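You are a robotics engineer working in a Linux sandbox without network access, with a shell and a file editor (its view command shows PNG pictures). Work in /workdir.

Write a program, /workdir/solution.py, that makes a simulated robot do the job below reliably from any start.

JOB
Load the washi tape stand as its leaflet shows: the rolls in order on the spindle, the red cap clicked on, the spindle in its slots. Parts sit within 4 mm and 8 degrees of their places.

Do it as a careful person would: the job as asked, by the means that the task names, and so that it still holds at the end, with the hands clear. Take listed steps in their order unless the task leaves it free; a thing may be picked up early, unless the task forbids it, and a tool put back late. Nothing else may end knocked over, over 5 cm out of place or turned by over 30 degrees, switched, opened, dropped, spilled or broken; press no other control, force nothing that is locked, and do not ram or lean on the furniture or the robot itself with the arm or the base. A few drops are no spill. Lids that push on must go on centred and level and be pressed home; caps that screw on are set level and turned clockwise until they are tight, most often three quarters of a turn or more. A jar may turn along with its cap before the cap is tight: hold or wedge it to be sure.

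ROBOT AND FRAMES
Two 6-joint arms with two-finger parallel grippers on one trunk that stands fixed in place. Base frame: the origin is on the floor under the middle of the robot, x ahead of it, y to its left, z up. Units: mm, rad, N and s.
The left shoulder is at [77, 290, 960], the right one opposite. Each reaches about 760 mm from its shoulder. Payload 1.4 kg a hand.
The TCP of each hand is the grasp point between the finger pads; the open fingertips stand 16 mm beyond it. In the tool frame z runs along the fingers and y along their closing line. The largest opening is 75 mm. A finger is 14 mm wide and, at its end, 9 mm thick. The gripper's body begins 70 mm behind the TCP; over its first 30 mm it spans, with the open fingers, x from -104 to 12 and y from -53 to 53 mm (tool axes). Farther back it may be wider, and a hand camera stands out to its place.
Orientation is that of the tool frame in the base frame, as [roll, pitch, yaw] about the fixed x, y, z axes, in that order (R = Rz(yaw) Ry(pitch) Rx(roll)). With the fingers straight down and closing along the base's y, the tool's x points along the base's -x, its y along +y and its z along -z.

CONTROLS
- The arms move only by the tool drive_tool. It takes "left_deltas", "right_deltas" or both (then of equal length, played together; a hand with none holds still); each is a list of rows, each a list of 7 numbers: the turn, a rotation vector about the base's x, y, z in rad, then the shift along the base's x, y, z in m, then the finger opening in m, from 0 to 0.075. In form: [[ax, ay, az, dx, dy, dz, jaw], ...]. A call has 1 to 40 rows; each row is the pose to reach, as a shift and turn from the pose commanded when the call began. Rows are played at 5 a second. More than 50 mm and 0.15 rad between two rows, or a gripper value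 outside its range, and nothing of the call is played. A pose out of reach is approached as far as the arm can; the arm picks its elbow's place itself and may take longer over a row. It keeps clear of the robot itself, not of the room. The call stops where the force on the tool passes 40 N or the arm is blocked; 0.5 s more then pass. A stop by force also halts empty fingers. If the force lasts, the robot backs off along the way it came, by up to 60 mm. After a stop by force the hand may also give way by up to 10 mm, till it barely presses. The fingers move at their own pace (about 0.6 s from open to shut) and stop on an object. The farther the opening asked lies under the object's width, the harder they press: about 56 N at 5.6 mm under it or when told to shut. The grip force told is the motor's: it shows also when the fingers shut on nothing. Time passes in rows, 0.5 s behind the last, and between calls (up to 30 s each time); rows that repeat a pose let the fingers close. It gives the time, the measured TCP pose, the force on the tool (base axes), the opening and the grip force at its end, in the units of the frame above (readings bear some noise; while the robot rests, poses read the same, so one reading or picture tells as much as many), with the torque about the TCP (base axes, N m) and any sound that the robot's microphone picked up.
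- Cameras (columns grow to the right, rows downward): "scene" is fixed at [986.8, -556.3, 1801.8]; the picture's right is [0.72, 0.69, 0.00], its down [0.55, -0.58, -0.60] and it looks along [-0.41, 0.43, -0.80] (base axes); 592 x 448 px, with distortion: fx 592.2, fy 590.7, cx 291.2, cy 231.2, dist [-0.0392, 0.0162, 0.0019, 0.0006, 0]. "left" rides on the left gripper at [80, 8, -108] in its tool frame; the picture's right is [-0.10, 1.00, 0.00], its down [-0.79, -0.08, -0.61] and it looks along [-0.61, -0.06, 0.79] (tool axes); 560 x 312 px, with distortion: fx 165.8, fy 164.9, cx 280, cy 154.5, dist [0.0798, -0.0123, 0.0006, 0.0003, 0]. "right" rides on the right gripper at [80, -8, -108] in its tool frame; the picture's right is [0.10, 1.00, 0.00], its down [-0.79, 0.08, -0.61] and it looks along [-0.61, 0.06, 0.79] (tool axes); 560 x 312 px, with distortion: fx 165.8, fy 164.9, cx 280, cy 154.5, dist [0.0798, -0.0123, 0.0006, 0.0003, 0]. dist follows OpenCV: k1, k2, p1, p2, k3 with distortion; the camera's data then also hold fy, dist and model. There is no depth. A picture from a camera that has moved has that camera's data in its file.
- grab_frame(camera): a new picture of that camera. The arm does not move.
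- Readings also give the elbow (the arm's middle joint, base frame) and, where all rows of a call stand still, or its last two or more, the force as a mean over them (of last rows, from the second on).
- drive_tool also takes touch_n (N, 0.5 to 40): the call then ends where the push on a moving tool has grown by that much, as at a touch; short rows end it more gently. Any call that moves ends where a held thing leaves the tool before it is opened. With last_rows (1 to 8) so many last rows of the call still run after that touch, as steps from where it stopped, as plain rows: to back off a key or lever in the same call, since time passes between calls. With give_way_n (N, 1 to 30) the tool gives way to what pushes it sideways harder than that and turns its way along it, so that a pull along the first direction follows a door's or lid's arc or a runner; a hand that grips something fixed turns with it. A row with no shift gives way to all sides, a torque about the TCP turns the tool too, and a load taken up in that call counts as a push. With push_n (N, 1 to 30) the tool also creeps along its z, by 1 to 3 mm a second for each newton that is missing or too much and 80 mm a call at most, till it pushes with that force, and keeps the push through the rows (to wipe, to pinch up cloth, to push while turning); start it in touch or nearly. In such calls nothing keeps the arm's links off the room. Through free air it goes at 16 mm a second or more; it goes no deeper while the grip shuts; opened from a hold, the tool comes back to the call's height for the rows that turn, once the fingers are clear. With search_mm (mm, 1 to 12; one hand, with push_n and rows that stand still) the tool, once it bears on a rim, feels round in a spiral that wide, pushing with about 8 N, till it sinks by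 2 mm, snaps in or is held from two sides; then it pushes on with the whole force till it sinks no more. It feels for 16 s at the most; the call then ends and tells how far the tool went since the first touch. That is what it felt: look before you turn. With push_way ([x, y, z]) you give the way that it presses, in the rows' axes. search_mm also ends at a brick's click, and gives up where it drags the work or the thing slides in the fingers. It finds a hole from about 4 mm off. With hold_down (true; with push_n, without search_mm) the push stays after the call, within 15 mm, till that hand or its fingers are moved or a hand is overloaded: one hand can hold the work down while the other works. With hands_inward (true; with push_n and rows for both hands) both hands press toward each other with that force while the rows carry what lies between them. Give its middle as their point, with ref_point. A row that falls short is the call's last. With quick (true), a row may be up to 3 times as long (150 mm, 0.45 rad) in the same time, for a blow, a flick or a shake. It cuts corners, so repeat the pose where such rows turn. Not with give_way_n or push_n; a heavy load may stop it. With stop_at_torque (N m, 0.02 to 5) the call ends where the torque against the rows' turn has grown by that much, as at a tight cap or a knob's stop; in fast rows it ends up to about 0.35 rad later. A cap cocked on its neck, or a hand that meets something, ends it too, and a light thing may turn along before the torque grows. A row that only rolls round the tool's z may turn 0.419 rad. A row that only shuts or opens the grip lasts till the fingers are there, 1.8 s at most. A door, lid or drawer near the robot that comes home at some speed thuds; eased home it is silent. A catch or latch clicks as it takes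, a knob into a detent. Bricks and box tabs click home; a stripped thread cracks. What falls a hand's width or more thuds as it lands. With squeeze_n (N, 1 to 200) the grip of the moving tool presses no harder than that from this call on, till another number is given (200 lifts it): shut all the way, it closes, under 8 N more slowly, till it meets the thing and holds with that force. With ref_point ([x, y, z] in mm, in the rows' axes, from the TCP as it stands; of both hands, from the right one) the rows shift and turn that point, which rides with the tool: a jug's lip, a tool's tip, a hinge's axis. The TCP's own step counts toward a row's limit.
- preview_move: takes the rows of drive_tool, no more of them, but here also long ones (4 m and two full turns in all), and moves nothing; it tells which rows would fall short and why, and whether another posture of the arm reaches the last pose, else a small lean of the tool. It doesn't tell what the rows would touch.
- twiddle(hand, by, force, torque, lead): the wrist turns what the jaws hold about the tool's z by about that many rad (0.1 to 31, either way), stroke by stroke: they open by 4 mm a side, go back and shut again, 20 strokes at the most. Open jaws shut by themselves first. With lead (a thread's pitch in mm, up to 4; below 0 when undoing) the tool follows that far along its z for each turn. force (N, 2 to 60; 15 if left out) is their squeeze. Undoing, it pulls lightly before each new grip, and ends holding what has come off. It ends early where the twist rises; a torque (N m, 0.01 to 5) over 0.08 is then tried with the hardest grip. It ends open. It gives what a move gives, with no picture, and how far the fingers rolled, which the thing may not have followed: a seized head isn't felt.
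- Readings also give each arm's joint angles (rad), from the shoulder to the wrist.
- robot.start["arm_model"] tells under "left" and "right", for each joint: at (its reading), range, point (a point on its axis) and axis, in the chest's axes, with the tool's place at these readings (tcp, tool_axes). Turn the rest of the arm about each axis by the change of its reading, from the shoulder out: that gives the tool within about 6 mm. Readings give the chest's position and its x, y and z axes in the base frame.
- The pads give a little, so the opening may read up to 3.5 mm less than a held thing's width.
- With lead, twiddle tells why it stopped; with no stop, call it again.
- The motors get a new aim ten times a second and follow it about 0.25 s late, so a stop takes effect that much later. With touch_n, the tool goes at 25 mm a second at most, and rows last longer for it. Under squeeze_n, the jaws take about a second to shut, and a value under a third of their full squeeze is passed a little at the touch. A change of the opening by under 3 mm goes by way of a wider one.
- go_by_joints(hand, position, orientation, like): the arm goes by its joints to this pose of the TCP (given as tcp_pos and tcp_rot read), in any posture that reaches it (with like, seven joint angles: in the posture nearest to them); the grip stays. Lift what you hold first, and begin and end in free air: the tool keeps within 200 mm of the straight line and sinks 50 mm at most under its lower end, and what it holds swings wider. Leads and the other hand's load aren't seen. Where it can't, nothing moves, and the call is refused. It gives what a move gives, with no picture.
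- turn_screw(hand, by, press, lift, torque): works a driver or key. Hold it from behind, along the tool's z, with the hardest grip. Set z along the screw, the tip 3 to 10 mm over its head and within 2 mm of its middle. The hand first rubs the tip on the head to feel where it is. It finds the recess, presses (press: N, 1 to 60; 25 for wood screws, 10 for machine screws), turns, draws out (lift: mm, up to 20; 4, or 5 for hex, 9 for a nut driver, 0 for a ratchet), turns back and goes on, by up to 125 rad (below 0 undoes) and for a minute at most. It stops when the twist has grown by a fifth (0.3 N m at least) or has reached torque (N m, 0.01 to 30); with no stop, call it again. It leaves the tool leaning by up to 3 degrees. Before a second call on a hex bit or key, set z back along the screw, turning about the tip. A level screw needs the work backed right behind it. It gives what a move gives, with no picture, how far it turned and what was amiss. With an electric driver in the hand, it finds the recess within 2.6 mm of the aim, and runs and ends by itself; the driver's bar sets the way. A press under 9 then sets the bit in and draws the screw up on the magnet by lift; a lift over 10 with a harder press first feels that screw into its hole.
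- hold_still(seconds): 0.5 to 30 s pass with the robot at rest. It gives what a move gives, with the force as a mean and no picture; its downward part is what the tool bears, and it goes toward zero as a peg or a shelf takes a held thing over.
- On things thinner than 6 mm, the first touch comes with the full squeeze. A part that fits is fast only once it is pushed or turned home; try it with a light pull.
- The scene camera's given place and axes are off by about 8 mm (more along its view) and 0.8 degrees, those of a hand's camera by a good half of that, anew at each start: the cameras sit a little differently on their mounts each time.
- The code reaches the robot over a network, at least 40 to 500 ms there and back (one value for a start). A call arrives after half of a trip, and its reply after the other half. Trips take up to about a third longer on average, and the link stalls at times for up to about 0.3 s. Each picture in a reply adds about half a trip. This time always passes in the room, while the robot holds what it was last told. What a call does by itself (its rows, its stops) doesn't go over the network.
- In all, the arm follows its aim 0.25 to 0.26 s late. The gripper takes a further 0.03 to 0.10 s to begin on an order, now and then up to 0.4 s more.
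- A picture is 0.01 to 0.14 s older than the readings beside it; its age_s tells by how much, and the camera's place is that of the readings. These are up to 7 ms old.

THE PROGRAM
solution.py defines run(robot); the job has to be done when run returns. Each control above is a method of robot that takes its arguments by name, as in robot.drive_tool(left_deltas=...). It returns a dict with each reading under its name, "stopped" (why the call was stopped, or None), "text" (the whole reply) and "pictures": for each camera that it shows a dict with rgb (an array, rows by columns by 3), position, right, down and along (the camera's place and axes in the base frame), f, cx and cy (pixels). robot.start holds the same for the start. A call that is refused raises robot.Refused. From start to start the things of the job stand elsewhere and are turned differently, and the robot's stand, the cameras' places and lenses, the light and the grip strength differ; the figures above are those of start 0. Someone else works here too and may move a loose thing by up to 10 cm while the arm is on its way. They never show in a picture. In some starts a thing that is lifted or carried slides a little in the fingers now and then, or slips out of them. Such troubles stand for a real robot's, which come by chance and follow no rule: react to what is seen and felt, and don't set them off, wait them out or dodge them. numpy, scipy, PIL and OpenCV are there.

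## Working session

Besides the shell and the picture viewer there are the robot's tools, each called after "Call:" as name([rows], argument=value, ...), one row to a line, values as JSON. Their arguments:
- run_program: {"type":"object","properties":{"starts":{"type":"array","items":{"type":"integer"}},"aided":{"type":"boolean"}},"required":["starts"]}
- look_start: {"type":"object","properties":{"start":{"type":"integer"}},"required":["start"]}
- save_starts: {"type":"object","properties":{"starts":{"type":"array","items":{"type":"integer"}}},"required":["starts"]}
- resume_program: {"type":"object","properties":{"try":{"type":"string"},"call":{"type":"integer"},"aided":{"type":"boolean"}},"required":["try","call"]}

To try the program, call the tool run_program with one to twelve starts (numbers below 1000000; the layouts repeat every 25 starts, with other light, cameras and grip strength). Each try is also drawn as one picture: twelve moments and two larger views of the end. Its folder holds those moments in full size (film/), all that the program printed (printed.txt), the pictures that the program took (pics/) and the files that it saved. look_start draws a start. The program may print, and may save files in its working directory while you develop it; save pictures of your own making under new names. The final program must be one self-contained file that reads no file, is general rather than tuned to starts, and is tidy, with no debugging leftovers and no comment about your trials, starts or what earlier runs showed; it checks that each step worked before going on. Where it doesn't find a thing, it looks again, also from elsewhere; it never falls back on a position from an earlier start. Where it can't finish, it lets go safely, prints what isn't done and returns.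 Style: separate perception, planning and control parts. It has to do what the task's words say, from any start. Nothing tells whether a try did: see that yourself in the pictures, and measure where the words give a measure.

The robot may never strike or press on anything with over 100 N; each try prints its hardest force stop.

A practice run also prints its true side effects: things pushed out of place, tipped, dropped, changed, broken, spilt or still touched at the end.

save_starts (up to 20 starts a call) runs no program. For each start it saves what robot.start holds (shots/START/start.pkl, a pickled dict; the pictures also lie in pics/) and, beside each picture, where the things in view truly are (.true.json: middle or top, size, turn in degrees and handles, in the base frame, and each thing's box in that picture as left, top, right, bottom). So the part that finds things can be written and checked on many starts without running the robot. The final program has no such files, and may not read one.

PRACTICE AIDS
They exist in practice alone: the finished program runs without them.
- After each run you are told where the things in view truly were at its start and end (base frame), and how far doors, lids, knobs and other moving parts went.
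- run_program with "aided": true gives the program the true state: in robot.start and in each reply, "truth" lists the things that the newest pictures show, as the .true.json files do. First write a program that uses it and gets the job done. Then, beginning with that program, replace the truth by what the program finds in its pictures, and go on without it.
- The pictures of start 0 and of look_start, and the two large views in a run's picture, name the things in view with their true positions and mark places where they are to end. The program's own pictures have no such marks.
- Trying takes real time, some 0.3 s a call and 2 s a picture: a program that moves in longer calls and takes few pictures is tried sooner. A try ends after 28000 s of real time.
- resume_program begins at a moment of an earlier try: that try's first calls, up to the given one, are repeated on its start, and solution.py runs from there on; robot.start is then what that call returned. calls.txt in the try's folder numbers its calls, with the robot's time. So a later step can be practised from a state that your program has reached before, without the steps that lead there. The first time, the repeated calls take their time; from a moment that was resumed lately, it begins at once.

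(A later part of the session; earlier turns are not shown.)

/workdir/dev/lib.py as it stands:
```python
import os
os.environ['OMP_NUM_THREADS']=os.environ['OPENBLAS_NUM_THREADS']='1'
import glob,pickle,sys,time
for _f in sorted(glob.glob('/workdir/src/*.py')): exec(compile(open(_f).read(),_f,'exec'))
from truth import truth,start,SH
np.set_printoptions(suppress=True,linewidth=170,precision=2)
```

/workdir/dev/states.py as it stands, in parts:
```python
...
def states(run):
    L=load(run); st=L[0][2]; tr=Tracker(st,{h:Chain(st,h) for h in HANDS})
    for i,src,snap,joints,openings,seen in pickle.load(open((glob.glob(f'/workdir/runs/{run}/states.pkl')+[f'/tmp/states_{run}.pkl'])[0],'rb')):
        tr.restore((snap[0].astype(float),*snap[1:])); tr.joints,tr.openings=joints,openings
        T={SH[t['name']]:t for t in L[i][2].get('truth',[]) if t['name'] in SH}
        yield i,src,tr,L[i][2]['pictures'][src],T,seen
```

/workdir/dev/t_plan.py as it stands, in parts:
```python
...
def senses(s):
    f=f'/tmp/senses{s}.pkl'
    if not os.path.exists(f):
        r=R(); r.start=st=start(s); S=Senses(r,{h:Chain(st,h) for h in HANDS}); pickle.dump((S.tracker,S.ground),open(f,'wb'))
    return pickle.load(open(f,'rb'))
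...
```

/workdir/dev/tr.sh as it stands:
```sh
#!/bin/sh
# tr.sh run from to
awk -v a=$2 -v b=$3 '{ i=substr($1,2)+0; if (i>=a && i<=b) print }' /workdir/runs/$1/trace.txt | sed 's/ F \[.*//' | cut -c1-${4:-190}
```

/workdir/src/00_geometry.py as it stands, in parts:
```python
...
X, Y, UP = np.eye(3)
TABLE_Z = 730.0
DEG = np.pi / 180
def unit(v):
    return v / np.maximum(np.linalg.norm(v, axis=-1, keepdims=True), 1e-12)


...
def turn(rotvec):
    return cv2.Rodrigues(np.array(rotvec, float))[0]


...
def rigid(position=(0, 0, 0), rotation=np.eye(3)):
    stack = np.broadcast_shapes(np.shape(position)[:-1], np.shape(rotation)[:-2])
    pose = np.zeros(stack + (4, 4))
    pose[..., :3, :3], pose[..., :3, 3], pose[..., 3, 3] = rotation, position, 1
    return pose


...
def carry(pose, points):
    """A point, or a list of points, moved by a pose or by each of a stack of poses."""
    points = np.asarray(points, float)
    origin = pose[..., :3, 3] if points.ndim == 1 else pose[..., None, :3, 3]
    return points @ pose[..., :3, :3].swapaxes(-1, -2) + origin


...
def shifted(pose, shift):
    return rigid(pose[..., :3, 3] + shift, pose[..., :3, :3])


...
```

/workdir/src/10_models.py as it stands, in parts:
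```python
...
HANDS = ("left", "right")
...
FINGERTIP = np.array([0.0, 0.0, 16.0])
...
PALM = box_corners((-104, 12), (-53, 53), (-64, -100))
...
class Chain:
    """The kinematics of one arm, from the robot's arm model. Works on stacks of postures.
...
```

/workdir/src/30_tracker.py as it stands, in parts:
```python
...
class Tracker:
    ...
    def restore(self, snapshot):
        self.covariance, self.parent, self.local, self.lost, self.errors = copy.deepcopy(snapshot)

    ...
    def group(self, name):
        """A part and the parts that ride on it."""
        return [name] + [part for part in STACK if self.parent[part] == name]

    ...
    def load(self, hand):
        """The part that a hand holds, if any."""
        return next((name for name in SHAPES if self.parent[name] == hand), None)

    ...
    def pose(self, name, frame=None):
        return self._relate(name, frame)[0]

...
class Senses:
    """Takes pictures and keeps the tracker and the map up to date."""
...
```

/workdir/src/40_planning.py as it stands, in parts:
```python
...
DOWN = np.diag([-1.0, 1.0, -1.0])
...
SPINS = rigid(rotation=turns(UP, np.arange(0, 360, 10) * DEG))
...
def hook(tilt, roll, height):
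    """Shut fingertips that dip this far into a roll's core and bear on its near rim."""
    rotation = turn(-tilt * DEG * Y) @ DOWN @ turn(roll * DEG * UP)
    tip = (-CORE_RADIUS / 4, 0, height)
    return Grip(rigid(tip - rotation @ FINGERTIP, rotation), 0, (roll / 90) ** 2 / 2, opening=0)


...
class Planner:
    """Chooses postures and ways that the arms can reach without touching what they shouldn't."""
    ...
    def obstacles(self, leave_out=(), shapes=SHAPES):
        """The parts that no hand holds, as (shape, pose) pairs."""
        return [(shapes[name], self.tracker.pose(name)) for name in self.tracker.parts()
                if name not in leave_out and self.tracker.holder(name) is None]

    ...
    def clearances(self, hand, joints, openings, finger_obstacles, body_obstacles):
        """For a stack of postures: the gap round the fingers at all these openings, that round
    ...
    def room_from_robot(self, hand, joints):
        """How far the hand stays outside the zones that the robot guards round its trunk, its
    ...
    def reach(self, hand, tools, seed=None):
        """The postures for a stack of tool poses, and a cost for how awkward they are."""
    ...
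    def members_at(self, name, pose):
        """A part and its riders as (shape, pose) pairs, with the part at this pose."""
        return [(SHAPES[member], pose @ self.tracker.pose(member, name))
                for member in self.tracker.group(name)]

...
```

```bash
cd /workdir; dev/tr.sh 024_start10 0 60 170 | grep -v "look \|settle\|glide\|jaw"; dev/tr.sh 024_start11 14 42 190; 
```

```text
[0] SURVEY st(551, 152, 760) sp(439, 54, 783) ca(519, 270, 738) ye(643, 50, 737) te(530, 17, 742) pi(546, -88, 737) bl(383, 166, 739) lost 
[0] PLAN yellow pick 2.1 left 35 [643.  51. 730.] [643.  51. 730.] 
[1]   travel right 2 [ 237. -315. 1017.] miss [-3.2 -0.4  1.8] [-0.1 -0.  -0.5]
[2]   travel left 2 [415.  92. 875.] miss [-4.2  2.8 -3. ] [0.4 0.8 0.3]
[6] FAULT knock
[6] SETBACK injected knock
[10]   find spindle  False [442.  55. 730.]
[10]   find spindle tumbled True [446.  48. 751.]
[10] SURVEY st(554, 153, 760) sp(473, 1, 747)/94 ca(522, 271, 738) ye(645, 51, 737) te(533, 17, 742) pi(549, -88, 737) bl(386, 167, 739) lost 
[10] PLAN spindle pick 3.0 right 78 [446.  48. 751.] [446.  48. 751.] 
[11]   travel left 2 [ 238.  315. 1016.] miss [-1.9  0.1  1.2] [ 0.1 -0.2  0.2]
[12]   travel right 2 [501. -44. 813.] miss [ 0.3 -0.6  0.2] [-0.1 -0.4  0.3]
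[20] PLAN spindle deliver 0.0 right 78 [446.  48. 769.] [595. -19. 730.] 
[22]   travel right 4 [583. -26. 862.] miss [-2.4 -0.9 -8. ] [-0.6  1.6 -0.1]
[27] PLAN yellow pick 4.8 left 41 [648.  54. 730.] [648.  54. 730.] 
[28]   travel right 3 [ 237. -314. 1013.] miss [-3.  1. -2.] [-0.1  0.1  0.1]
[29]   travel left 2 [644.  62. 791.] miss [-0.4  3.5  1.6] [0.3 0.2 0.4]
[30]   find yellow  True [748.  53. 730.]
[30] SETBACK the yellow moved
[35] SURVEY st(552, 158, 760) sp(590, -16, 783) ca(519, 276, 738) ye(746, 54, 737) te(533, 22, 742) pi(550, -83, 737) bl(384, 170, 739) lost 
[35] PLAN yellow pick inf left 5 [746.  54. 730.] [746.  54. 730.] 
[35] SETBACK no way found to take the yellow to its place
[40] SURVEY st(552, 158, 760) sp(590, -16, 783) ca(519, 276, 738) ye(746, 54, 737) te(533, 22, 742) pi(550, -82, 737) bl(384, 170, 739) lost 
[41]   travel left 2 [ 239.  312. 1016.] miss [-1.6 -2.5  0.5] [-0.   0.  -0.1]
[44] SURVEY st(553, 158, 760) sp(590, -16, 783) ca(520, 276, 738) ye(746, 53, 737) te(533, 22, 742) pi(550, -83, 737) bl(384, 170, 739) lost 
[44] PLAN yellow pick inf left 5 [747.  54. 730.] [747.  54. 730.] 
[44] SETBACK no way found to take the yellow to its place
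[48] SURVEY st(553, 157, 760) sp(590, -16, 783) ca(520, 276, 738) ye(746, 53, 737) te(533, 22, 742) pi(550, -83, 737) bl(384, 170, 739) lost 
[49]   travel right 2 [ 239. -314. 1012.] miss [-1.   0.7 -3. ] [-0.   0.8 -0.1]
[52] SURVEY st(553, 157, 760) sp(590, -16, 783) ca(520, 276, 738) ye(746, 53, 737) te(533, 22, 742) pi(550, -83, 737) bl(384, 170, 739) lost 
[52] PLAN yellow pick inf left 5 [747.  54. 730.] [747.  54. 730.] 
[52] SETBACK no way found to take the yellow to its place
[15]   look left  sp93 ye70 te14!0.1 | yellow-spindle [-3.4 -2.2 93.4] tilt 2 grip 48 [11.  0. 17.] TRUE [-1. -4. 93.] tilt 3/0
[15]   look scene st84 sp92 ca94 ye97 te97 bl80 | yellow-spindle [-2.  -3.1 92.7] tilt 2 grip 48 [10.  0. 18.] TRUE [-1. -4. 93.] tilt 3/0
[18]   settle miss [0.6 0.7 0.6] [-0.   0.1  0.1]
[19]   look left  sp91 ye67 te65!0.1 | yellow-spindle [ 0.7  1.7 66.5] tilt 1 grip 47 [11. -0. 17.] TRUE [ 2.  1. 67.] tilt 1/0
[22]   settle miss [ 0.3 -1.4  0.5] [ 0.   0.1 -0.1]
[23]   look left  sp93 ye60 te37!0.1 | yellow-spindle [ 0.1 -1.2 65.3] tilt 0 grip 46 [11. -0. 17.] TRUE [ 2. -2. 65.] tilt 0/0
[24]   glide miss [ 0.8 -1.6  4.6] [-0.4 -0.6  0.1]
[25]   glide miss [ 2.8 -3.3  6.9] [-0.9 -1.  -0.1]
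[26]   look left  sp88 ye62 te58!0.1 | yellow-spindle [ 2.7 -3.3 46.2] tilt 1 grip 46 [11. -0. 17.] TRUE [ 2. -2. 46.] tilt 1/4
[26] SETBACK the yellow did not go over the spindle
[28]   glide miss [ 0.9 -0.6 -2.8] [-0.2 -0.3 -0. ]
[31]   look scene st84 sp92 ca89 ye96 te97 bl80 | yellow-spindle [ 4.6 -3.8 77.8] tilt 1 grip 46 [11. -0. 17.] TRUE [ 5. -6. 79.] tilt 1/0
[31]   look left  sp89 ye68 te40!0.1 | yellow-spindle [ 3.9 -4.4 78.4] tilt 2 grip 46 [11. -0. 16.] TRUE [ 5. -6. 79.] tilt 1/0
[31]   look right st73 sp81 ye67 te76 pi78 bl76 | yellow-spindle [ 4.2 -4.7 78.3] tilt 2 grip 46 [11. -0. 17.] TRUE [ 5. -6. 79.] tilt 1/0
[31] SURVEY st(497, 32, 760) sp(511, -96, 783) ca(388, 63, 739) te(575, -153, 742) pi(325, 123, 737) bl(529, 172, 739) lost 
[31] PLAN yellow deliver 0.7 left 46 [ 516. -101.  854.] [511. -96. 765.] 
[32]   travel left 2 [506. -99. 898.] miss [-0.4 -2.1  1.7] [-0.4 -0.1 -0.5]
[34]   look left  st77!0.1 sp96 ye72 te97 | yellow-spindle [  1.   -3.4 102.3] tilt 0 grip 47 [10.  0. 18.] TRUE [  1.  -4. 103.] tilt 1/0
[34]   look scene st86 sp92 ye94 te94 bl81 | yellow-spindle [  1.2  -3.1 102.5] tilt 0 grip 47 [10.  0. 18.] TRUE [  1.  -4. 103.] tilt 1/0
[37]   settle miss [-0.3 -0.3  1.6] [-0.   0.1 -0.1]
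[38]   look left  st86 sp94 ye71 te97 | yellow-spindle [-0.3 -0.1 67.2] tilt 0 grip 46 [10.  0. 18.] TRUE [ 1. -1. 67.] tilt 1/0
[39]   glide miss [ 0.3  1.6 -0.4] [-0.1 -0.2  0.2]
[40]   look left  st85 sp90 ye77 te94 | yellow-spindle [-0.8  0.4 43. ] tilt 0 grip 46 [10.  0. 18.] TRUE [ 0.  0. 43.] tilt 1/0
[41]   glide miss [-2.1  0.5 -1.9] [ 0.   0.2 -0.1]
[42]   jaw 59 58.8
```

```bash
cd /workdir; grep -n "FAULT\|SETBACK\|PLAN\|SURVEY" runs/024_start14/trace.txt | cut -c1-160
```

```text
1:[0] SURVEY st(506, 152, 760) sp(622, 319, 783) ca(387, 171, 739) ye(408, -130, 737) te(380, 246, 742) pi(469, 38, 737) bl(604, -22, 739) lost 
2:[0] PLAN yellow pick 0.5 left 28 [ 408. -130.  730.] [ 408. -130.  730.] 
13:[11] PLAN yellow deliver 0.1 left 28 [ 409. -130.  750.] [625. 317. 765.] 
15:[12] FAULT drop yellow [625. 266. 862.]
19:[14] SETBACK the left arm did not get there: injected drop
24:[18] SURVEY st(505, 149, 760) sp(621, 316, 783) ca(386, 169, 739) ye(624, 261, 737) te(379, 243, 742) pi(468, 36, 737) bl(602, -24, 739) lost 
25:[18] PLAN yellow pick 5.6 left 35 [625. 262. 730.] [625. 262. 730.] 
39:[33] SETBACK the left arm did not get there: the fingers won't come down round the yellow
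44:[38] SURVEY st(505, 149, 760) sp(622, 317, 783) ca(386, 169, 739) ye(624, 262, 737) te(379, 244, 742) pi(468, 36, 737) bl(603, -24, 739) lost 
45:[38] PLAN yellow drag 7.4 left 0 [625. 262. 730.] [625. 262. 730.] (array([-53., -15.,   0.]), array([-0. , -0.7, -0.7]))
54:[48] PLAN yellow pick 2.5 left 41 [608. 252. 730.] [608. 252. 730.] 
67:[62] PLAN yellow deliver 0.1 left 42 [610. 250. 752.] [623. 318. 765.] 
76:[72] SETBACK the yellow did not go over the spindle
81:[77] SURVEY st(506, 150, 760) sp(623, 317, 783) ca(387, 170, 739) te(380, 245, 742) pi(468, 37, 737) bl(603, -24, 739) lost 
82:[77] PLAN yellow deliver 1.4 left 42 [631. 319. 858.] [624. 318. 757.] 
94:[90] PLAN teal pick 4.0 left 12 [379. 245. 730.] [379. 245. 730.] 
107:[103] PLAN teal set down 4.0 left 12 [377. 244. 754.] [501. 283. 730.] 
114:[109] PLAN teal pick 2.0 left 28 [503. 283. 730.] [503. 283. 730.] 
124:[120] PLAN teal deliver 1.8 left 28 [501. 282. 752.] [624. 319. 764.] 
138:[137] PLAN pink pick 1.0 left 28 [467.  36. 730.] [467.  36. 730.] 
151:[151] PLAN pink deliver 0.4 left 28 [466.  35. 751.] [625. 315. 789.] 
166:[169] PLAN blue pick 1.4 left 41 [602. -26. 730.] [602. -26. 730.] 
179:[182] PLAN blue deliver 0.4 left 40 [603. -26. 750.] [625. 314. 804.] 
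193:[199] PLAN cap pick 0.9 left 28 [385. 169. 730.] [385. 169. 730.] 
203:[210] PLAN cap deliver 0.7 left 27 [390. 167. 757.] [625. 312. 824.] 
220:[229] PLAN spindle pick 3.4 left -35 [625. 313. 730.] [625. 313. 730.] 
230:[240] PLAN spindle deliver 1.1 left -34 [623. 312. 747.] [556. 170. 775.] 
232:[242] FAULT drop spindle [557. 169. 891.]
235:[244] SETBACK the left arm did not get there: injected drop
240:[248] SURVEY st(504, 148, 760) sp(512, 144, 769)/93 lost 
241:[248] PLAN spindle pick 0.1 right -52 [561. 168. 772.] [561. 168. 772.] 
266:[268] PLAN spindle deliver 0.1 right -52 [557. 172. 783.] [558. 172. 775.] 
```

```bash
cd /workdir; cat dev/t_why.py | head -40; cat > dev/t_reach.py <<'E'
from t_plan import *
tr,g=senses(10); P=Planner(tr,g); ch=tr.chains['left']; print(ch.points.round(),ch.rest)
d=unit(np.array([659,-245,0.])); base=ch.base*(1,1,0)
for tilt,roll in [(35,0),(46,0),(53,0),(56,45),(60,68),(60,90),(60,-90),(66,90),(72,90),(72,-90),(-40,0)]:
    o=[]
    for r in np.arange(600,800,5):
        R=turn(np.arctan2(d[1],d[0])*UP)@turn(-abs(tilt)*DEG*Y)@DOWN@turn((roll+180*(tilt<0))*DEG*UP)
        T=rigid(base+r*d+741*UP-R@FINGERTIP,R); j,c=P.reach('left',np.array([T,shifted(T,30*UP)]))
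        if np.isfinite(c).all(): o.append((r,j[0,2].round(2),c.max().round(1)))
    print(tilt,roll,[tuple(map(float,x)) for x in o[-1::-4][:4]])
E
OMP_NUM_THREADS=1 python3 dev/t_reach.py
```

```text
from t_plan import *
s,name=int(sys.argv[1]),sys.argv[2]
tr,g=senses(s); P=Planner(tr,g); pose=tr.pose(name); print(pose[:3,3],tr.pose('stand')[:3,3],np.degrees(np.arctan2(*tr.pose('stand')[1::-1,0])), tr.chains['right'].low,tr.chains['right'].high)
grips=grips_for([name])[4:]+[hook(t,r,ROLL_HEIGHT[name]-7) for t in (36,44,50,56) for r in(-90,-45,0,45,90)]
for h in HANDS:
  for k,gr in enumerate(grips):
    tools=pose@SPINS@gr.tool; q,c=P.reach(h,tools); ok=np.isfinite(c)
    if not ok.any(): continue
    q2,c2=P.reach(h,shifted(tools,35*UP),q); ok&=np.isfinite(c2)
    o=P.obstacles([name]); b=P.obstacles([name],BULKS)
    f,bd,i=P.clearances(h,q[ok],[gr.opening],o,o); bb=P.clearances(h,q[ok],[gr.opening],b,b)
    print(h,k,round(gr.tilt),'spins',np.flatnonzero(ok),'c',c[ok].round(1),'fing',f.round(),'body',bd.round(),'bulk',bb[1].round(),'intr',i.round())
[[  60.  300.  919.]
 [  80.  297.  960.]
 [ 146.  286. 1215.]
 [ 394.  244. 1194.]
 [ 434.  238. 1120.]
 [ 395.  244. 1084.]] [0.17 0.26 1.64 1.24 1.57 0.16]
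35 0 [(640.0, 0.57, 1.3), (620.0, 0.89, 0.0), (600.0, 1.1, 0.0)]
46 0 [(685.0, 0.52, 1.4), (665.0, 0.86, 0.0), (645.0, 1.08, 0.0), (625.0, 1.25, 0.0)]
53 0 [(705.0, 0.61, 0.8), (685.0, 0.91, 0.0), (665.0, 1.11, 0.0), (645.0, 1.28, 0.0)]
56 45 [(720.0, 0.59, 1.0), (700.0, 0.9, 0.1), (680.0, 1.11, 0.1), (660.0, 1.28, 0.1)]
60 68 [(735.0, 0.59, 1.3), (715.0, 0.89, 0.3), (695.0, 1.1, 0.3), (675.0, 1.27, 0.3)]
60 90 [(740.0, 0.6, 1.4), (720.0, 0.9, 0.6), (700.0, 1.1, 0.6), (680.0, 1.27, 0.6)]
60 -90 [(740.0, 0.6, 1.4), (720.0, 0.9, 0.6), (700.0, 1.11, 0.6), (680.0, 1.27, 0.6)]
66 90 [(750.0, 0.54, 1.8), (730.0, 0.87, 0.6), (710.0, 1.08, 0.6), (690.0, 1.24, 0.6)]
72 90 [(750.0, 0.61, 1.4), (730.0, 0.9, 0.6), (710.0, 1.1, 0.6), (690.0, 1.26, 0.6)]
72 -90 [(750.0, 0.61, 1.4), (730.0, 0.9, 0.6), (710.0, 1.1, 0.6), (690.0, 1.26, 0.6)]
-40 0 []
```

```bash
cd /workdir; cat > dev/t_case.py <<'E'
from t_plan import *
def at(run,idx):
    import runlog
    L=runlog.load(run); st=L[0][2]; r=R(); r.start=st; S=Senses(r,{h:Chain(st,h) for h in HANDS}); tr=S.tracker; P=Planner(tr,S.ground)
    for i,src,snap,j,op,seen in pickle.load(open(f'/workdir/runs/{run}/states.pkl','rb')):
        if i>idx: break
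        last=(snap,j,op)
    snap,tr.joints,tr.openings=last; tr.restore((snap[0].astype(float),*snap[1:]))
    return tr,P,L
def why(P,name,grips,pose=None,openings=None):
  tr=P.tracker; pose=tr.pose(name) if pose is None else pose
  for h in HANDS:
    for k,gr in enumerate(grips):
        tools=pose@SPINS@gr.tool; q,c=P.reach(h,tools); ok=np.isfinite(c)
        q2,c2=P.reach(h,shifted(tools,35*UP),q); ok&=np.isfinite(c2)&(carry(tools,np.vstack([PALM,[(80,0,-108)]]))[...,2].min(axis=-1)>TABLE_Z)
        if not ok.any(): continue
        o=P.obstacles(tr.group(name))
        f,bd,i=P.clearances(h,q[ok],openings or [gr.opening],o,o+P.members_at(name,pose))
        print(h,k,round(gr.tilt),'spins',np.flatnonzero(ok),'c',c[ok].round(1),'fing',f.round(),'body',bd.round(),'intr',i.round(),'room',P.room_from_robot(h,q[ok]).round())
E
OMP_NUM_THREADS=1 python3 - <<'E'
import sys; sys.path.insert(0,'dev')
from t_case import *
tr,P,L=at('024_start10',35); print(tr.pose('yellow')[:3,3])
why(P,'yellow',[hook(t,r,11) for t in (56,60,64) for r in (-90,-68,-45,45,68,90)])
E
```

```text
[746.42  54.2  729.96]
left 0 0 spins [ 0  1 34 35] c [0.8 1.4 0.8 0.7] fing [7. 7. 7. 7.] body [ 5. -3.  2. -5.] intr [ 0.  0. 15.  0.] room [115. 110. 126. 120.]
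left 1 29 spins [ 0  1 34 35] c [0.8 1.5 1.  0.7] fing [6. 6. 6. 6.] body [-12.   9.  11. -11.] intr [0. 0. 0. 0.] room [115. 110. 125. 120.]
left 2 46 spins [ 0 35] c [1.5 1.1] fing [6. 6.] body [-10.   8.] intr [0. 0.] room [114. 119.]
left 3 46 spins [32 33] c [1.6 1.1] fing [6. 6.] body [17. 17.] intr [41.  0.] room [121. 116.]
left 4 29 spins [31 32 33 34] c [1.6 0.8 0.7 1. ] fing [6. 6. 6. 6.] body [11. 11. 10.  3.] intr [68. 28.  0.  0.] room [125. 119. 114. 109.]
left 5 0 spins [31 32 33 34] c [2.6 0.9 0.7 0.8] fing [7. 7. 7. 7.] body [ 5. 11. 11.  2.] intr [36.  0.  0.  0.] room [125. 119. 114. 109.]
left 6 0 spins [ 0  1 33 34 35] c [0.8 1.1 1.2 0.6 0.7] fing [7. 7. 7. 7. 7.] body [ 2. -4.  5.  0. -8.] intr [ 0.  0. 45. 22.  0.] room [115. 110. 131. 126. 120.]
left 7 33 spins [ 0  1 33 34 35] c [0.5 0.9 1.5 0.5 0.4] fing [5. 5. 5. 5. 5.] body [-12.   4.   4.   4. -12.] intr [ 0.  0. 32.  0.  0.] room [114. 109. 131. 125. 120.]
left 8 51 spins [ 0  1 34 35] c [0.6 1.6 0.5 0.4] fing [5. 5. 5. 5.] body [-8. -9.  1.  1.] intr [0. 0. 0. 0.] room [113. 108. 123. 118.]
left 9 51 spins [31 32 33 34] c [1.7 0.6 0.4 0.5] fing [5. 5. 5. 5.] body [10. 10. 10.  0.] intr [83. 35.  0.  0.] room [127. 121. 116. 111.]
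left 10 33 spins [31 32 33 34 35] c [0.9 0.5 0.4 0.5 1.4] fing [5. 5. 5. 5. 5.] body [ 4.  4.  4. -1.  2.] intr [76. 41.  0.  0.  0.] room [125. 120. 114. 110. 105.]
left 11 0 spins [31 32 33 34 35] c [1.9 0.8 0.7 0.6 1.1] fing [7. 7. 7. 7. 7.] body [ 2.  2.  4. -1. -2.] intr [43. 13.  0.  0.  0.] room [126. 120. 114. 110. 105.]
left 14 55 spins [ 0  1 33 34 35] c [0.3 0.8 0.7 0.2 0.2] fing [5. 5. 5. 5. 5.] body [-11. -11. -11. -11. -11.] intr [0. 0. 0. 0. 0.] room [113. 108. 129. 123. 118.]
left 15 55 spins [31 32 33 34 35] c [0.8 0.3 0.2 0.2 0.6] fing [5. 5. 5. 5. 5.] body [ 1.  1.  1. -2. -5.] intr [101.  44.   0.   0.   0.] room [127. 122. 116. 112. 107.]
```

```bash
cd /workdir && ls && wc -l src/*.py && cat build.sh
```

```text
build.sh
dev
pics
runs
shots
solution.py
src
src_bak1
src_bak2
src_bak3
src_bak4
start0
   218 src/00_geometry.py
   218 src/10_models.py
   319 src/20_vision.py
   503 src/30_tracker.py
   458 src/40_planning.py
   178 src/50_control.py
   402 src/60_job.py
  2296 total
#!/bin/sh
# ./build.sh dev  -> with logging wrapper ; ./build.sh faults "{layout:[(kind,part,..)]}" ; ./build.sh -> clean final program
cd /workdir && cat src/*.py > solution.py
[ -n "$1" ] && cat dev/wrap.py >> solution.py
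[ "$1" = faults ] && cat dev/faults.py dev/layouts.txt >> solution.py && echo "_PLAN=$2" >> solution.py
python3 -c "compile(open('solution.py').read(),'s','exec')" && wc -l solution.py
```

```bash
cd /workdir && cat src/00_geometry.py src/10_models.py
```

```text
"""Load the washi tape stand: four rolls and the cap on the spindle, the spindle in the slots.

Parts of this file: geometry, perception, planning, control, the job.
Lengths are in mm and angles in rad. A pose is a 4 x 4 matrix; a twist is a shift
followed by a rotation vector, both in the axes of the pose that it changes.
"""
import contextlib
import copy
import itertools

import cv2
import numpy as np
from scipy.spatial import ConvexHull
from scipy.spatial.transform import Rotation

# ======================================================================================
# Geometry
# ======================================================================================

X, Y, UP = np.eye(3)
TABLE_Z = 730.0
DEG = np.pi / 180


def unit(v):
    return v / np.maximum(np.linalg.norm(v, axis=-1, keepdims=True), 1e-12)


def skew(v):
    return np.array([[0, -v[2], v[1]], [v[2], 0, -v[0]], [-v[1], v[0], 0]])


def turn(rotvec):
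    return cv2.Rodrigues(np.array(rotvec, float))[0]


def turns(axis, angles):
    """A stack of rotations about one axis."""
    cross, angles = skew(axis), np.asarray(angles, float)[..., None, None]
    return np.eye(3) + np.sin(angles) * cross + (1 - np.cos(angles)) * cross @ cross


def rotvec_of(rotation):
    flat = Rotation.from_matrix(rotation.reshape(-1, 3, 3)).as_rotvec()
    return flat.reshape(rotation.shape[:-1])


def rigid(position=(0, 0, 0), rotation=np.eye(3)):
    stack = np.broadcast_shapes(np.shape(position)[:-1], np.shape(rotation)[:-2])
    pose = np.zeros(stack + (4, 4))
    pose[..., :3, :3], pose[..., :3, 3], pose[..., 3, 3] = rotation, position, 1
    return pose


def inverse(pose):
    back = pose[..., :3, :3].swapaxes(-1, -2)
    return rigid(-(back @ pose[..., :3, 3:])[..., 0], back)


def carry(pose, points):
    """A point, or a list of points, moved by a pose or by each of a stack of poses."""
    points = np.asarray(points, float)
    origin = pose[..., :3, 3] if points.ndim == 1 else pose[..., None, :3, 3]
    return points @ pose[..., :3, :3].swapaxes(-1, -2) + origin


def nudge(pose, twist):
    return pose @ rigid(twist[:3], turn(twist[3:]))


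def twist_between(a, b):
    step = inverse(a) @ b
    return np.r_[step[:3, 3], rotvec_of(step[:3, :3])]


def adjoint(pose):
    rotation = pose[:3, :3]
    return np.block([[rotation, skew(pose[:3, 3]) @ rotation], [np.zeros((3, 3)), rotation]])


def shifted(pose, shift):
    return rigid(pose[..., :3, 3] + shift, pose[..., :3, :3])


def on_table(x, y, yaw=0.0):
    return rigid((x, y, TABLE_Z), turn(yaw * UP))


def swing(a, b):
    """The smallest rotation that takes direction a to direction b."""
    axis = np.cross(a, b)
    if np.linalg.norm(axis) < 1e-9:
        axis = 1e-9 * np.cross(a, np.eye(3)[np.abs(a).argmin()])
    return turn(unit(axis) * np.arctan2(np.linalg.norm(axis), a @ b))


def angle_between(a, b):
    return np.arccos(np.clip(unit(a) @ unit(b), -1, 1))


def box_corners(xs, ys, zs):
    return np.array(list(itertools.product(xs, ys, zs)), float)


def ring(radius, z, count):
    angles = np.arange(count) * 2 * np.pi / count
    return np.column_stack([radius * np.cos(angles), radius * np.sin(angles), np.full(count, z)])


class Convex:
    """The convex hull of some corners."""

    def __init__(self, corners):
        self.corners = np.array(corners, float)
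        self.hull = ConvexHull(self.corners)
        planes = self.hull.equations
        self.planes = planes[np.unique(planes.round(4), axis=0, return_index=True)[1]]

    def crossing(self, origin, rays):
        """How far along each ray it enters and leaves; it misses where that is out of order."""
        slope = self.planes[:, :3] @ rays.T
        slope[np.abs(slope) < 1e-9] = 1e-9
        reach = -(self.planes[:, :3] @ origin + self.planes[:, 3])[:, None] / slope
        return (np.where(slope < 0, reach, 0).max(axis=0),
                np.where(slope > 0, reach, np.inf).min(axis=0))

    def distance(self, points):
        """A lower bound of each point's distance; negative inside."""
        return (points @ self.planes[:, :3].T + self.planes[:, 3]).max(axis=-1)

    def skin(self, spacing):
        """Points that cover the surface."""
        points = []
        for triangle in self.corners[self.hull.simplices]:
            n = int(np.ceil(np.linalg.norm(triangle - triangle[[1, 2, 0]], axis=1).max() / spacing))
            shares = [(i, j, n - i - j) for i in range(n + 1) for j in range(n + 1 - i)]
            points.append(np.array(shares) @ triangle / n)
        points = np.vstack([self.corners] + points)
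        keep = np.unique((points / (0.8 * spacing)).round(), axis=0, return_index=True)[1]
        return points[np.union1d(keep, np.arange(len(self.corners)))]


class Shape:
    """Convex pieces, each with an optional cut-out, and the edges that can form an outline."""

    def __init__(self, pieces, lines=(), barrels=(), hollow=False):
        self.pieces = pieces
        self.barrels = barrels
        self.hollow = hollow
        self.corners = np.vstack([solid.corners for solid, _ in pieces])
        self.middle = (self.corners.min(axis=0) + self.corners.max(axis=0)) / 2
        self.radius = np.linalg.norm(self.corners - self.middle, axis=1).max()
        self.lines = [self._sample(line) for line in lines]

    @staticmethod
    def _sample(line, spacing=2.5):
        """Points along a polyline, and the piece of line that each stands for."""
        points, steps = [], []
        for a, b in zip(line[:-1], line[1:]):
            n = max(1, round(np.linalg.norm(b - a) / spacing))
            points.append(a + (np.arange(n)[:, None] + 0.5) / n * (b - a))
            steps.append(np.tile((b - a) / n, (n, 1)))
        return np.vstack(points), np.vstack(steps)

    def edges(self, eye):
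        """The sampled edges, with the flanks of round parts as they are seen from eye."""
        samples = list(self.lines)
        for radius, low, high in self.barrels:
            opening = np.arccos(min(1.0, radius / max(np.hypot(eye[0], eye[1]), 1e-6)))
            for angle in np.arctan2(eye[1], eye[0]) + np.array([-opening, opening]):
                x, y = radius * np.cos(angle), radius * np.sin(angle)
                samples.append(self._sample(np.array([[x, y, low], [x, y, high]])))
        return np.vstack([s[0] for s in samples]), np.vstack([s[1] for s in samples])

    def trace(self, origin, rays):
        """The depth along each ray, and whether it meets the shape's own colour there."""
        depth = np.full(len(rays), np.inf)
        coloured = np.zeros(len(rays), bool)
        for solid, cut in self.pieces:
            near, far = solid.crossing(origin, rays)
            through = np.zeros(len(rays), bool)
            if cut is not None:
                cut_near, cut_far = cut.crossing(origin, rays)
                through = (cut_near <= near) & (near < cut_far)
                near = np.where(through, cut_far, near)
            first = (near < far) & (near < depth)
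            depth[first] = near[first]
            coloured[first] = ~(through & self.hollow)[first]
        return depth, coloured

    def distance(self, points):
        return np.min([solid.distance(points) for solid, _ in self.pieces], axis=0)


def closed(points):
    return np.vstack([points, points[:1]])


def turned_shape(steps, bore=None):
    """A round part about its z axis, from steps of (radius, low, high, chamfer at the top)."""
    pieces, lines, barrels = [], [], []
    cut = None
    if bore:
        top = steps[-1][2]
        cut = Convex(np.vstack([ring(bore, -1, 24), ring(bore, top + 1, 24)]))
        lines += [closed(ring(bore, z, 40)) for z in (0, top)]
    for radius, low, high, chamfer in steps:
        rims = [(radius, low), (radius, high - chamfer)]
        if chamfer:
            rims.append((radius - chamfer, high))
        pieces.append((Convex(np.vstack([ring(r, z, 24) for r, z in rims])), cut))
        lines += [closed(ring(r, z, 48)) for r, z in rims]
        barrels.append((radius, low, high - chamfer))
    return Shape(pieces, lines, barrels, hollow=bool(bore))


def solid_shape(*corner_sets):
    return Shape([(Convex(corners), None) for corners in corner_sets])


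# ======================================================================================
# Models: the kit and the robot
# ======================================================================================

LEAFLET_ORDER = ("yellow", "teal", "pink", "blue")
STACK = (*LEAFLET_ORDER, "cap")
ROLL_RADIUS = {"yellow": 23.75, "teal": 25.75, "pink": 22.85, "blue": 24.9}
ROLL_HEIGHT = {"yellow": 14.8, "teal": 24.8, "pink": 14.8, "blue": 19.7}
CORE_RADIUS = 17.15
JOURNAL_RADIUS, FLANGE_RADIUS, PEG_RADIUS = 14.0, 20.0, 6.8
FLANGE_TOP, BARREL_TOP, PEG_TOP = 17.0, 94.5, 107.0
CAP_FLANGE, CAP_HEIGHT = 4.0, 18.0
LOADED_LENGTH = BARREL_TOP + CAP_HEIGHT
END_PLAY = 2.6
SLOT_RADIUS, SLOT_CENTRE, STAND_TOP = 15.0, 46.0, 61.8


def stand_shape():
    """A base and two slotted uprights; the slots' axis is the x axis."""
    length, width, base = 57.6, 39.9, 14.0
    rim = np.array([(length, width), (-length, width), (-length, -width), (length, -width)])
    pieces = [(Convex(box_corners((-length, length), (-width, width), (0, base))), None)]
    lines = [closed(np.column_stack([rim, np.full(4, z)])) for z in (0, base)]
    lines += [np.array([(x, y, 0), (x, y, base)]) for x, y in rim]
    slot = [(SLOT_RADIUS * np.cos(a), SLOT_CENTRE - SLOT_RADIUS * np.sin(a))
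            for a in np.linspace(0, np.pi, 13)]
    horn = [(32, base), (24, STAND_TOP), (19, STAND_TOP), (SLOT_RADIUS, 57)]
    face = horn + slot + [(-y, z) for y, z in horn[::-1]]
    notch = slot + [(y, STAND_TOP + 1) for y in (-SLOT_RADIUS, SLOT_RADIUS)]

    def slab(profile, xs):
        return np.array([(x, y, z) for x in xs for y, z in profile], float)

    for side in (-1, 1):
        xs = (45.0 * side, 54.7 * side)
        pieces.append((Convex(slab(face, xs)), Convex(slab(notch, (44 * side, 56 * side)))))
        lines += [slab(face, [x]) for x in xs] + [slab([face[i]], xs) for i in (1, -2)]
    return Shape(pieces, lines)


SHAPES = {
    "stand": stand_shape(),
    "spindle": turned_shape([(JOURNAL_RADIUS, 0, 14, 0), (FLANGE_RADIUS, 14, FLANGE_TOP, 0),
                             (JOURNAL_RADIUS, FLANGE_TOP, BARREL_TOP, 2),
                             (PEG_RADIUS, BARREL_TOP, PEG_TOP, 1.7)]),
    "cap": turned_shape([(FLANGE_RADIUS, 0, CAP_FLANGE, 0),
                         (JOURNAL_RADIUS, CAP_FLANGE, CAP_HEIGHT, 0)]),
    **{name: turned_shape([(ROLL_RADIUS[name], 0, ROLL_HEIGHT[name], 0)], bore=CORE_RADIUS)
       for name in LEAFLET_ORDER},
}


def seat_height(name):
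    """Where a part's underside belongs on the spindle."""
    if name == "cap":
        return BARREL_TOP
    return FLANGE_TOP + sum(ROLL_HEIGHT[n] + 0.2 for n in LEAFLET_ORDER[:LEAFLET_ORDER.index(name)])


def on_side(height, sag):
    return rigid(height * UP, turn((np.pi / 2 + sag * DEG) * Y))


def upside_down(name):
    """The pose of a roll or the cap that is turned over where it stands."""
    return rigid(2 * SHAPES[name].middle[2] * UP, turn(np.pi * X))


# The two ways round that the spindle can lie in the stand.
SLOT_POSES = [rigid(rotation=turn(heading * UP))
              @ shifted(on_side(SLOT_CENTRE - SLOT_RADIUS + JOURNAL_RADIUS, 0), -LOADED_LENGTH / 2 * X)
              for heading in (0, np.pi)]

# How each part can rest on the table, the usual way first, and at how many headings to try it.
RESTS = {
    "stand": [(np.eye(4), np.arange(0, 180, 20))],
    "spindle": [(np.eye(4), [0]), (on_side(21.3, 4.5), np.arange(0, 360, 20))],
    "cap": [(np.eye(4), [0]), (upside_down("cap"), [0]), (on_side(19.7, 23), np.arange(0, 360, 30))],
    **{name: [(np.eye(4), [0]), (on_side(ROLL_RADIUS[name], 0), np.arange(0, 180, 20))]
       for name in LEAFLET_ORDER},
}

HANDS = ("left", "right")
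FULL_OPENING = 75.0
PAD = np.array([1.0, 0.0, 10.0])
FINGERTIP = np.array([0.0, 0.0, 16.0])
FINGER_SECTIONS = np.array([
    # z, x from, x to, y inside, y outside
    [16, -5.1, 5.3, 0.0, 2.5],
    [9, -11.0, 6.4, -0.2, 3.1],
    [0, -18.8, 6.2, -0.1, 4.7],
    [-15, -32.4, 7.4, 0.8, 6.8],
    [-35, -50.1, 7.1, 2.0, 15.6],
    [-52, -72.2, 7.5, 3.6, 22.2],
])


def other_hand(hand):
    return HANDS[1 - HANDS.index(hand)]


def finger_sections(side, opening):
    return [box_corners((x0, x1), side * (opening / 2 + np.array([y0, y1])), (z,))
            for z, x0, x1, y0, y1 in FINGER_SECTIONS]


def finger_shape(side, opening):
    sections = finger_sections(side, opening)
    pieces = [(Convex(np.vstack(pair)), None) for pair in zip(sections, sections[1:])]
    ridges = [np.array([section[i] for section in sections[:5]]) for i in range(4)]
    return Shape(pieces, ridges + [closed(sections[0][[0, 1, 3, 2]])])


def finger_bulk(side, opening):
    """What a finger can touch with: its blade, its tip and its carriage."""
    sections = finger_sections(side, opening)
    ys = side * (opening / 2 + np.array([0, 9, 22]))
    return [np.vstack(sections[:4] + [box_corners((-7, 7), ys[:2], (16, -15))]),
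            np.vstack(sections[3:]), box_corners((-92, 8), ys[::2], (-54, -68))]


PALM = box_corners((-104, 12), (-53, 53), (-64, -100))
WRIST = np.vstack([ring(36, z, 10) for z in (-100, -200)]) + (-44, 0, 0)
CAMERA_HOUSING = box_corners((-13, 13), (-13, 13), (-24, 1))
CAMERA_ROD = box_corners((-10, 80), (-12, 12), (-112, -130))
LINK_RADIUS = 48.0


def limb(a, b, radius):
    """Corners of a prism round a link from a to b."""
    along = unit(b - a)
    rim = ring(radius, 0, 6) @ swing(UP, along).T
    return np.vstack([rim + a - 0.7 * radius * along, rim + b + 0.7 * radius * along])


def pose_from_reading(reply, hand):
    rotation = Rotation.from_euler("xyz", reply[hand + "_tcp_rot"]).as_matrix()
    return rigid(reply[hand + "_tcp_pos"], rotation)


class Chain:
    """The kinematics of one arm, from the robot's arm model. Works on stacks of postures.

    The elbow is kept bent: near the straight arm the tool can't be steered finely."""

    LEAST_ELBOW_BEND = 0.46

    def __init__(self, start, hand):
        model = start["arm_model"][hand]
        chest = rigid(start["chest position"], np.array(start["chest axes"]).T)
        limits = np.array(model["range"])
        moving = limits[:, 1] > limits[:, 0]
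        self.hand, self.moving = hand, moving
        self.low, self.high = limits[moving].T
        self.low[2] = self.LEAST_ELBOW_BEND
        self.rest = np.array(model["at"])[moving]
        self.points = carry(chest, np.array(model["point"])[moving])
        self.axes = unit(np.array(model["axis"])[moving] @ chest[:3, :3].T)
        axes = Rotation.from_matrix(np.array(model["tool_axes"]).T).as_matrix()
        self.rest_tool = chest @ rigid(model["tcp"], axes)
        self.base = self.points[0]

    def layout(self, joints):
        """The tool's pose, and a point on each joint's axis with that axis."""
        change = np.asarray(joints) - self.rest
        motion = np.tile(np.eye(4), change.shape[:-1] + (1, 1))
        points, axes = [], []
        for i, (point, axis) in enumerate(zip(self.points, self.axes)):
            points.append(carry(motion, point))
            axes.append(motion[..., :3, :3] @ axis)
            rotation = turns(axis, change[..., i])
            motion = motion @ rigid(point - rotation @ point, rotation)
        return motion @ self.rest_tool, np.stack(points, axis=-2), np.stack(axes, axis=-2)

    def tool(self, joints):
        return self.layout(joints)[0]

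    def tool_and_jacobian(self, joints):
        """The tool's pose, and its shift and turn in base axes for each joint's turn."""
        tool, points, axes = self.layout(joints)
        shifts = np.cross(axes, tool[..., None, :3, 3] - points)
        return tool, np.concatenate([shifts, axes], axis=-1).swapaxes(-1, -2)

    def read(self, reply):
        """The posture that the readings of a reply tell."""
        angles = np.array(reply[self.hand + "_joint angles"])[self.moving]
        return self.solve(pose_from_reading(reply, self.hand), angles)[0]

    def facing(self, positions):
        """An elbow-up posture, hand down, that faces each position."""
        sight, rest = positions - self.base, self.points[3] - self.base
        heading = np.arctan2(sight[..., 1], sight[..., 0]) - np.arctan2(rest[1], rest[0])
        joints = np.tile([0, 0.6, 1.5, 0.6, np.pi / 2, 0], heading.shape + (1,))
        joints[..., 0] = self.rest[0] + heading * self.axes[0, 2]
        return joints

    def solve(self, poses, seed=None, margin=0.0):
        """The postures that come nearest to these poses, and whether they reach them."""
        if seed is None:
            seed = self.facing(poses[..., :3, 3] - 150 * poses[..., :3, 2])
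        joints = np.array(np.broadcast_to(seed, poses.shape[:-2] + (6,)))
        scale = np.array([1, 1, 1, 200, 200, 200])
        for _ in range(24):
            tool, jacobian = self.tool_and_jacobian(joints)
            twist = rotvec_of(poses[..., :3, :3] @ tool[..., :3, :3].swapaxes(-1, -2))
            miss = np.concatenate([poses[..., :3, 3] - tool[..., :3, 3], twist], axis=-1) * scale
            size = np.linalg.norm(miss, axis=-1)
            if size.max() < 0.005:
                break
            jacobian = jacobian * scale[:, None]
            across = jacobian.swapaxes(-1, -2)
            damping = (1 + 20 * size)[..., None, None] * np.eye(6)
            step = np.linalg.solve(across @ jacobian + damping, across @ miss[..., None])[..., 0]
            step /= np.maximum(1, np.abs(step).max(axis=-1, keepdims=True) / 0.5)
            joints = np.clip(joints + step, self.low + margin, self.high - margin)
        return joints, size < 0.2
```

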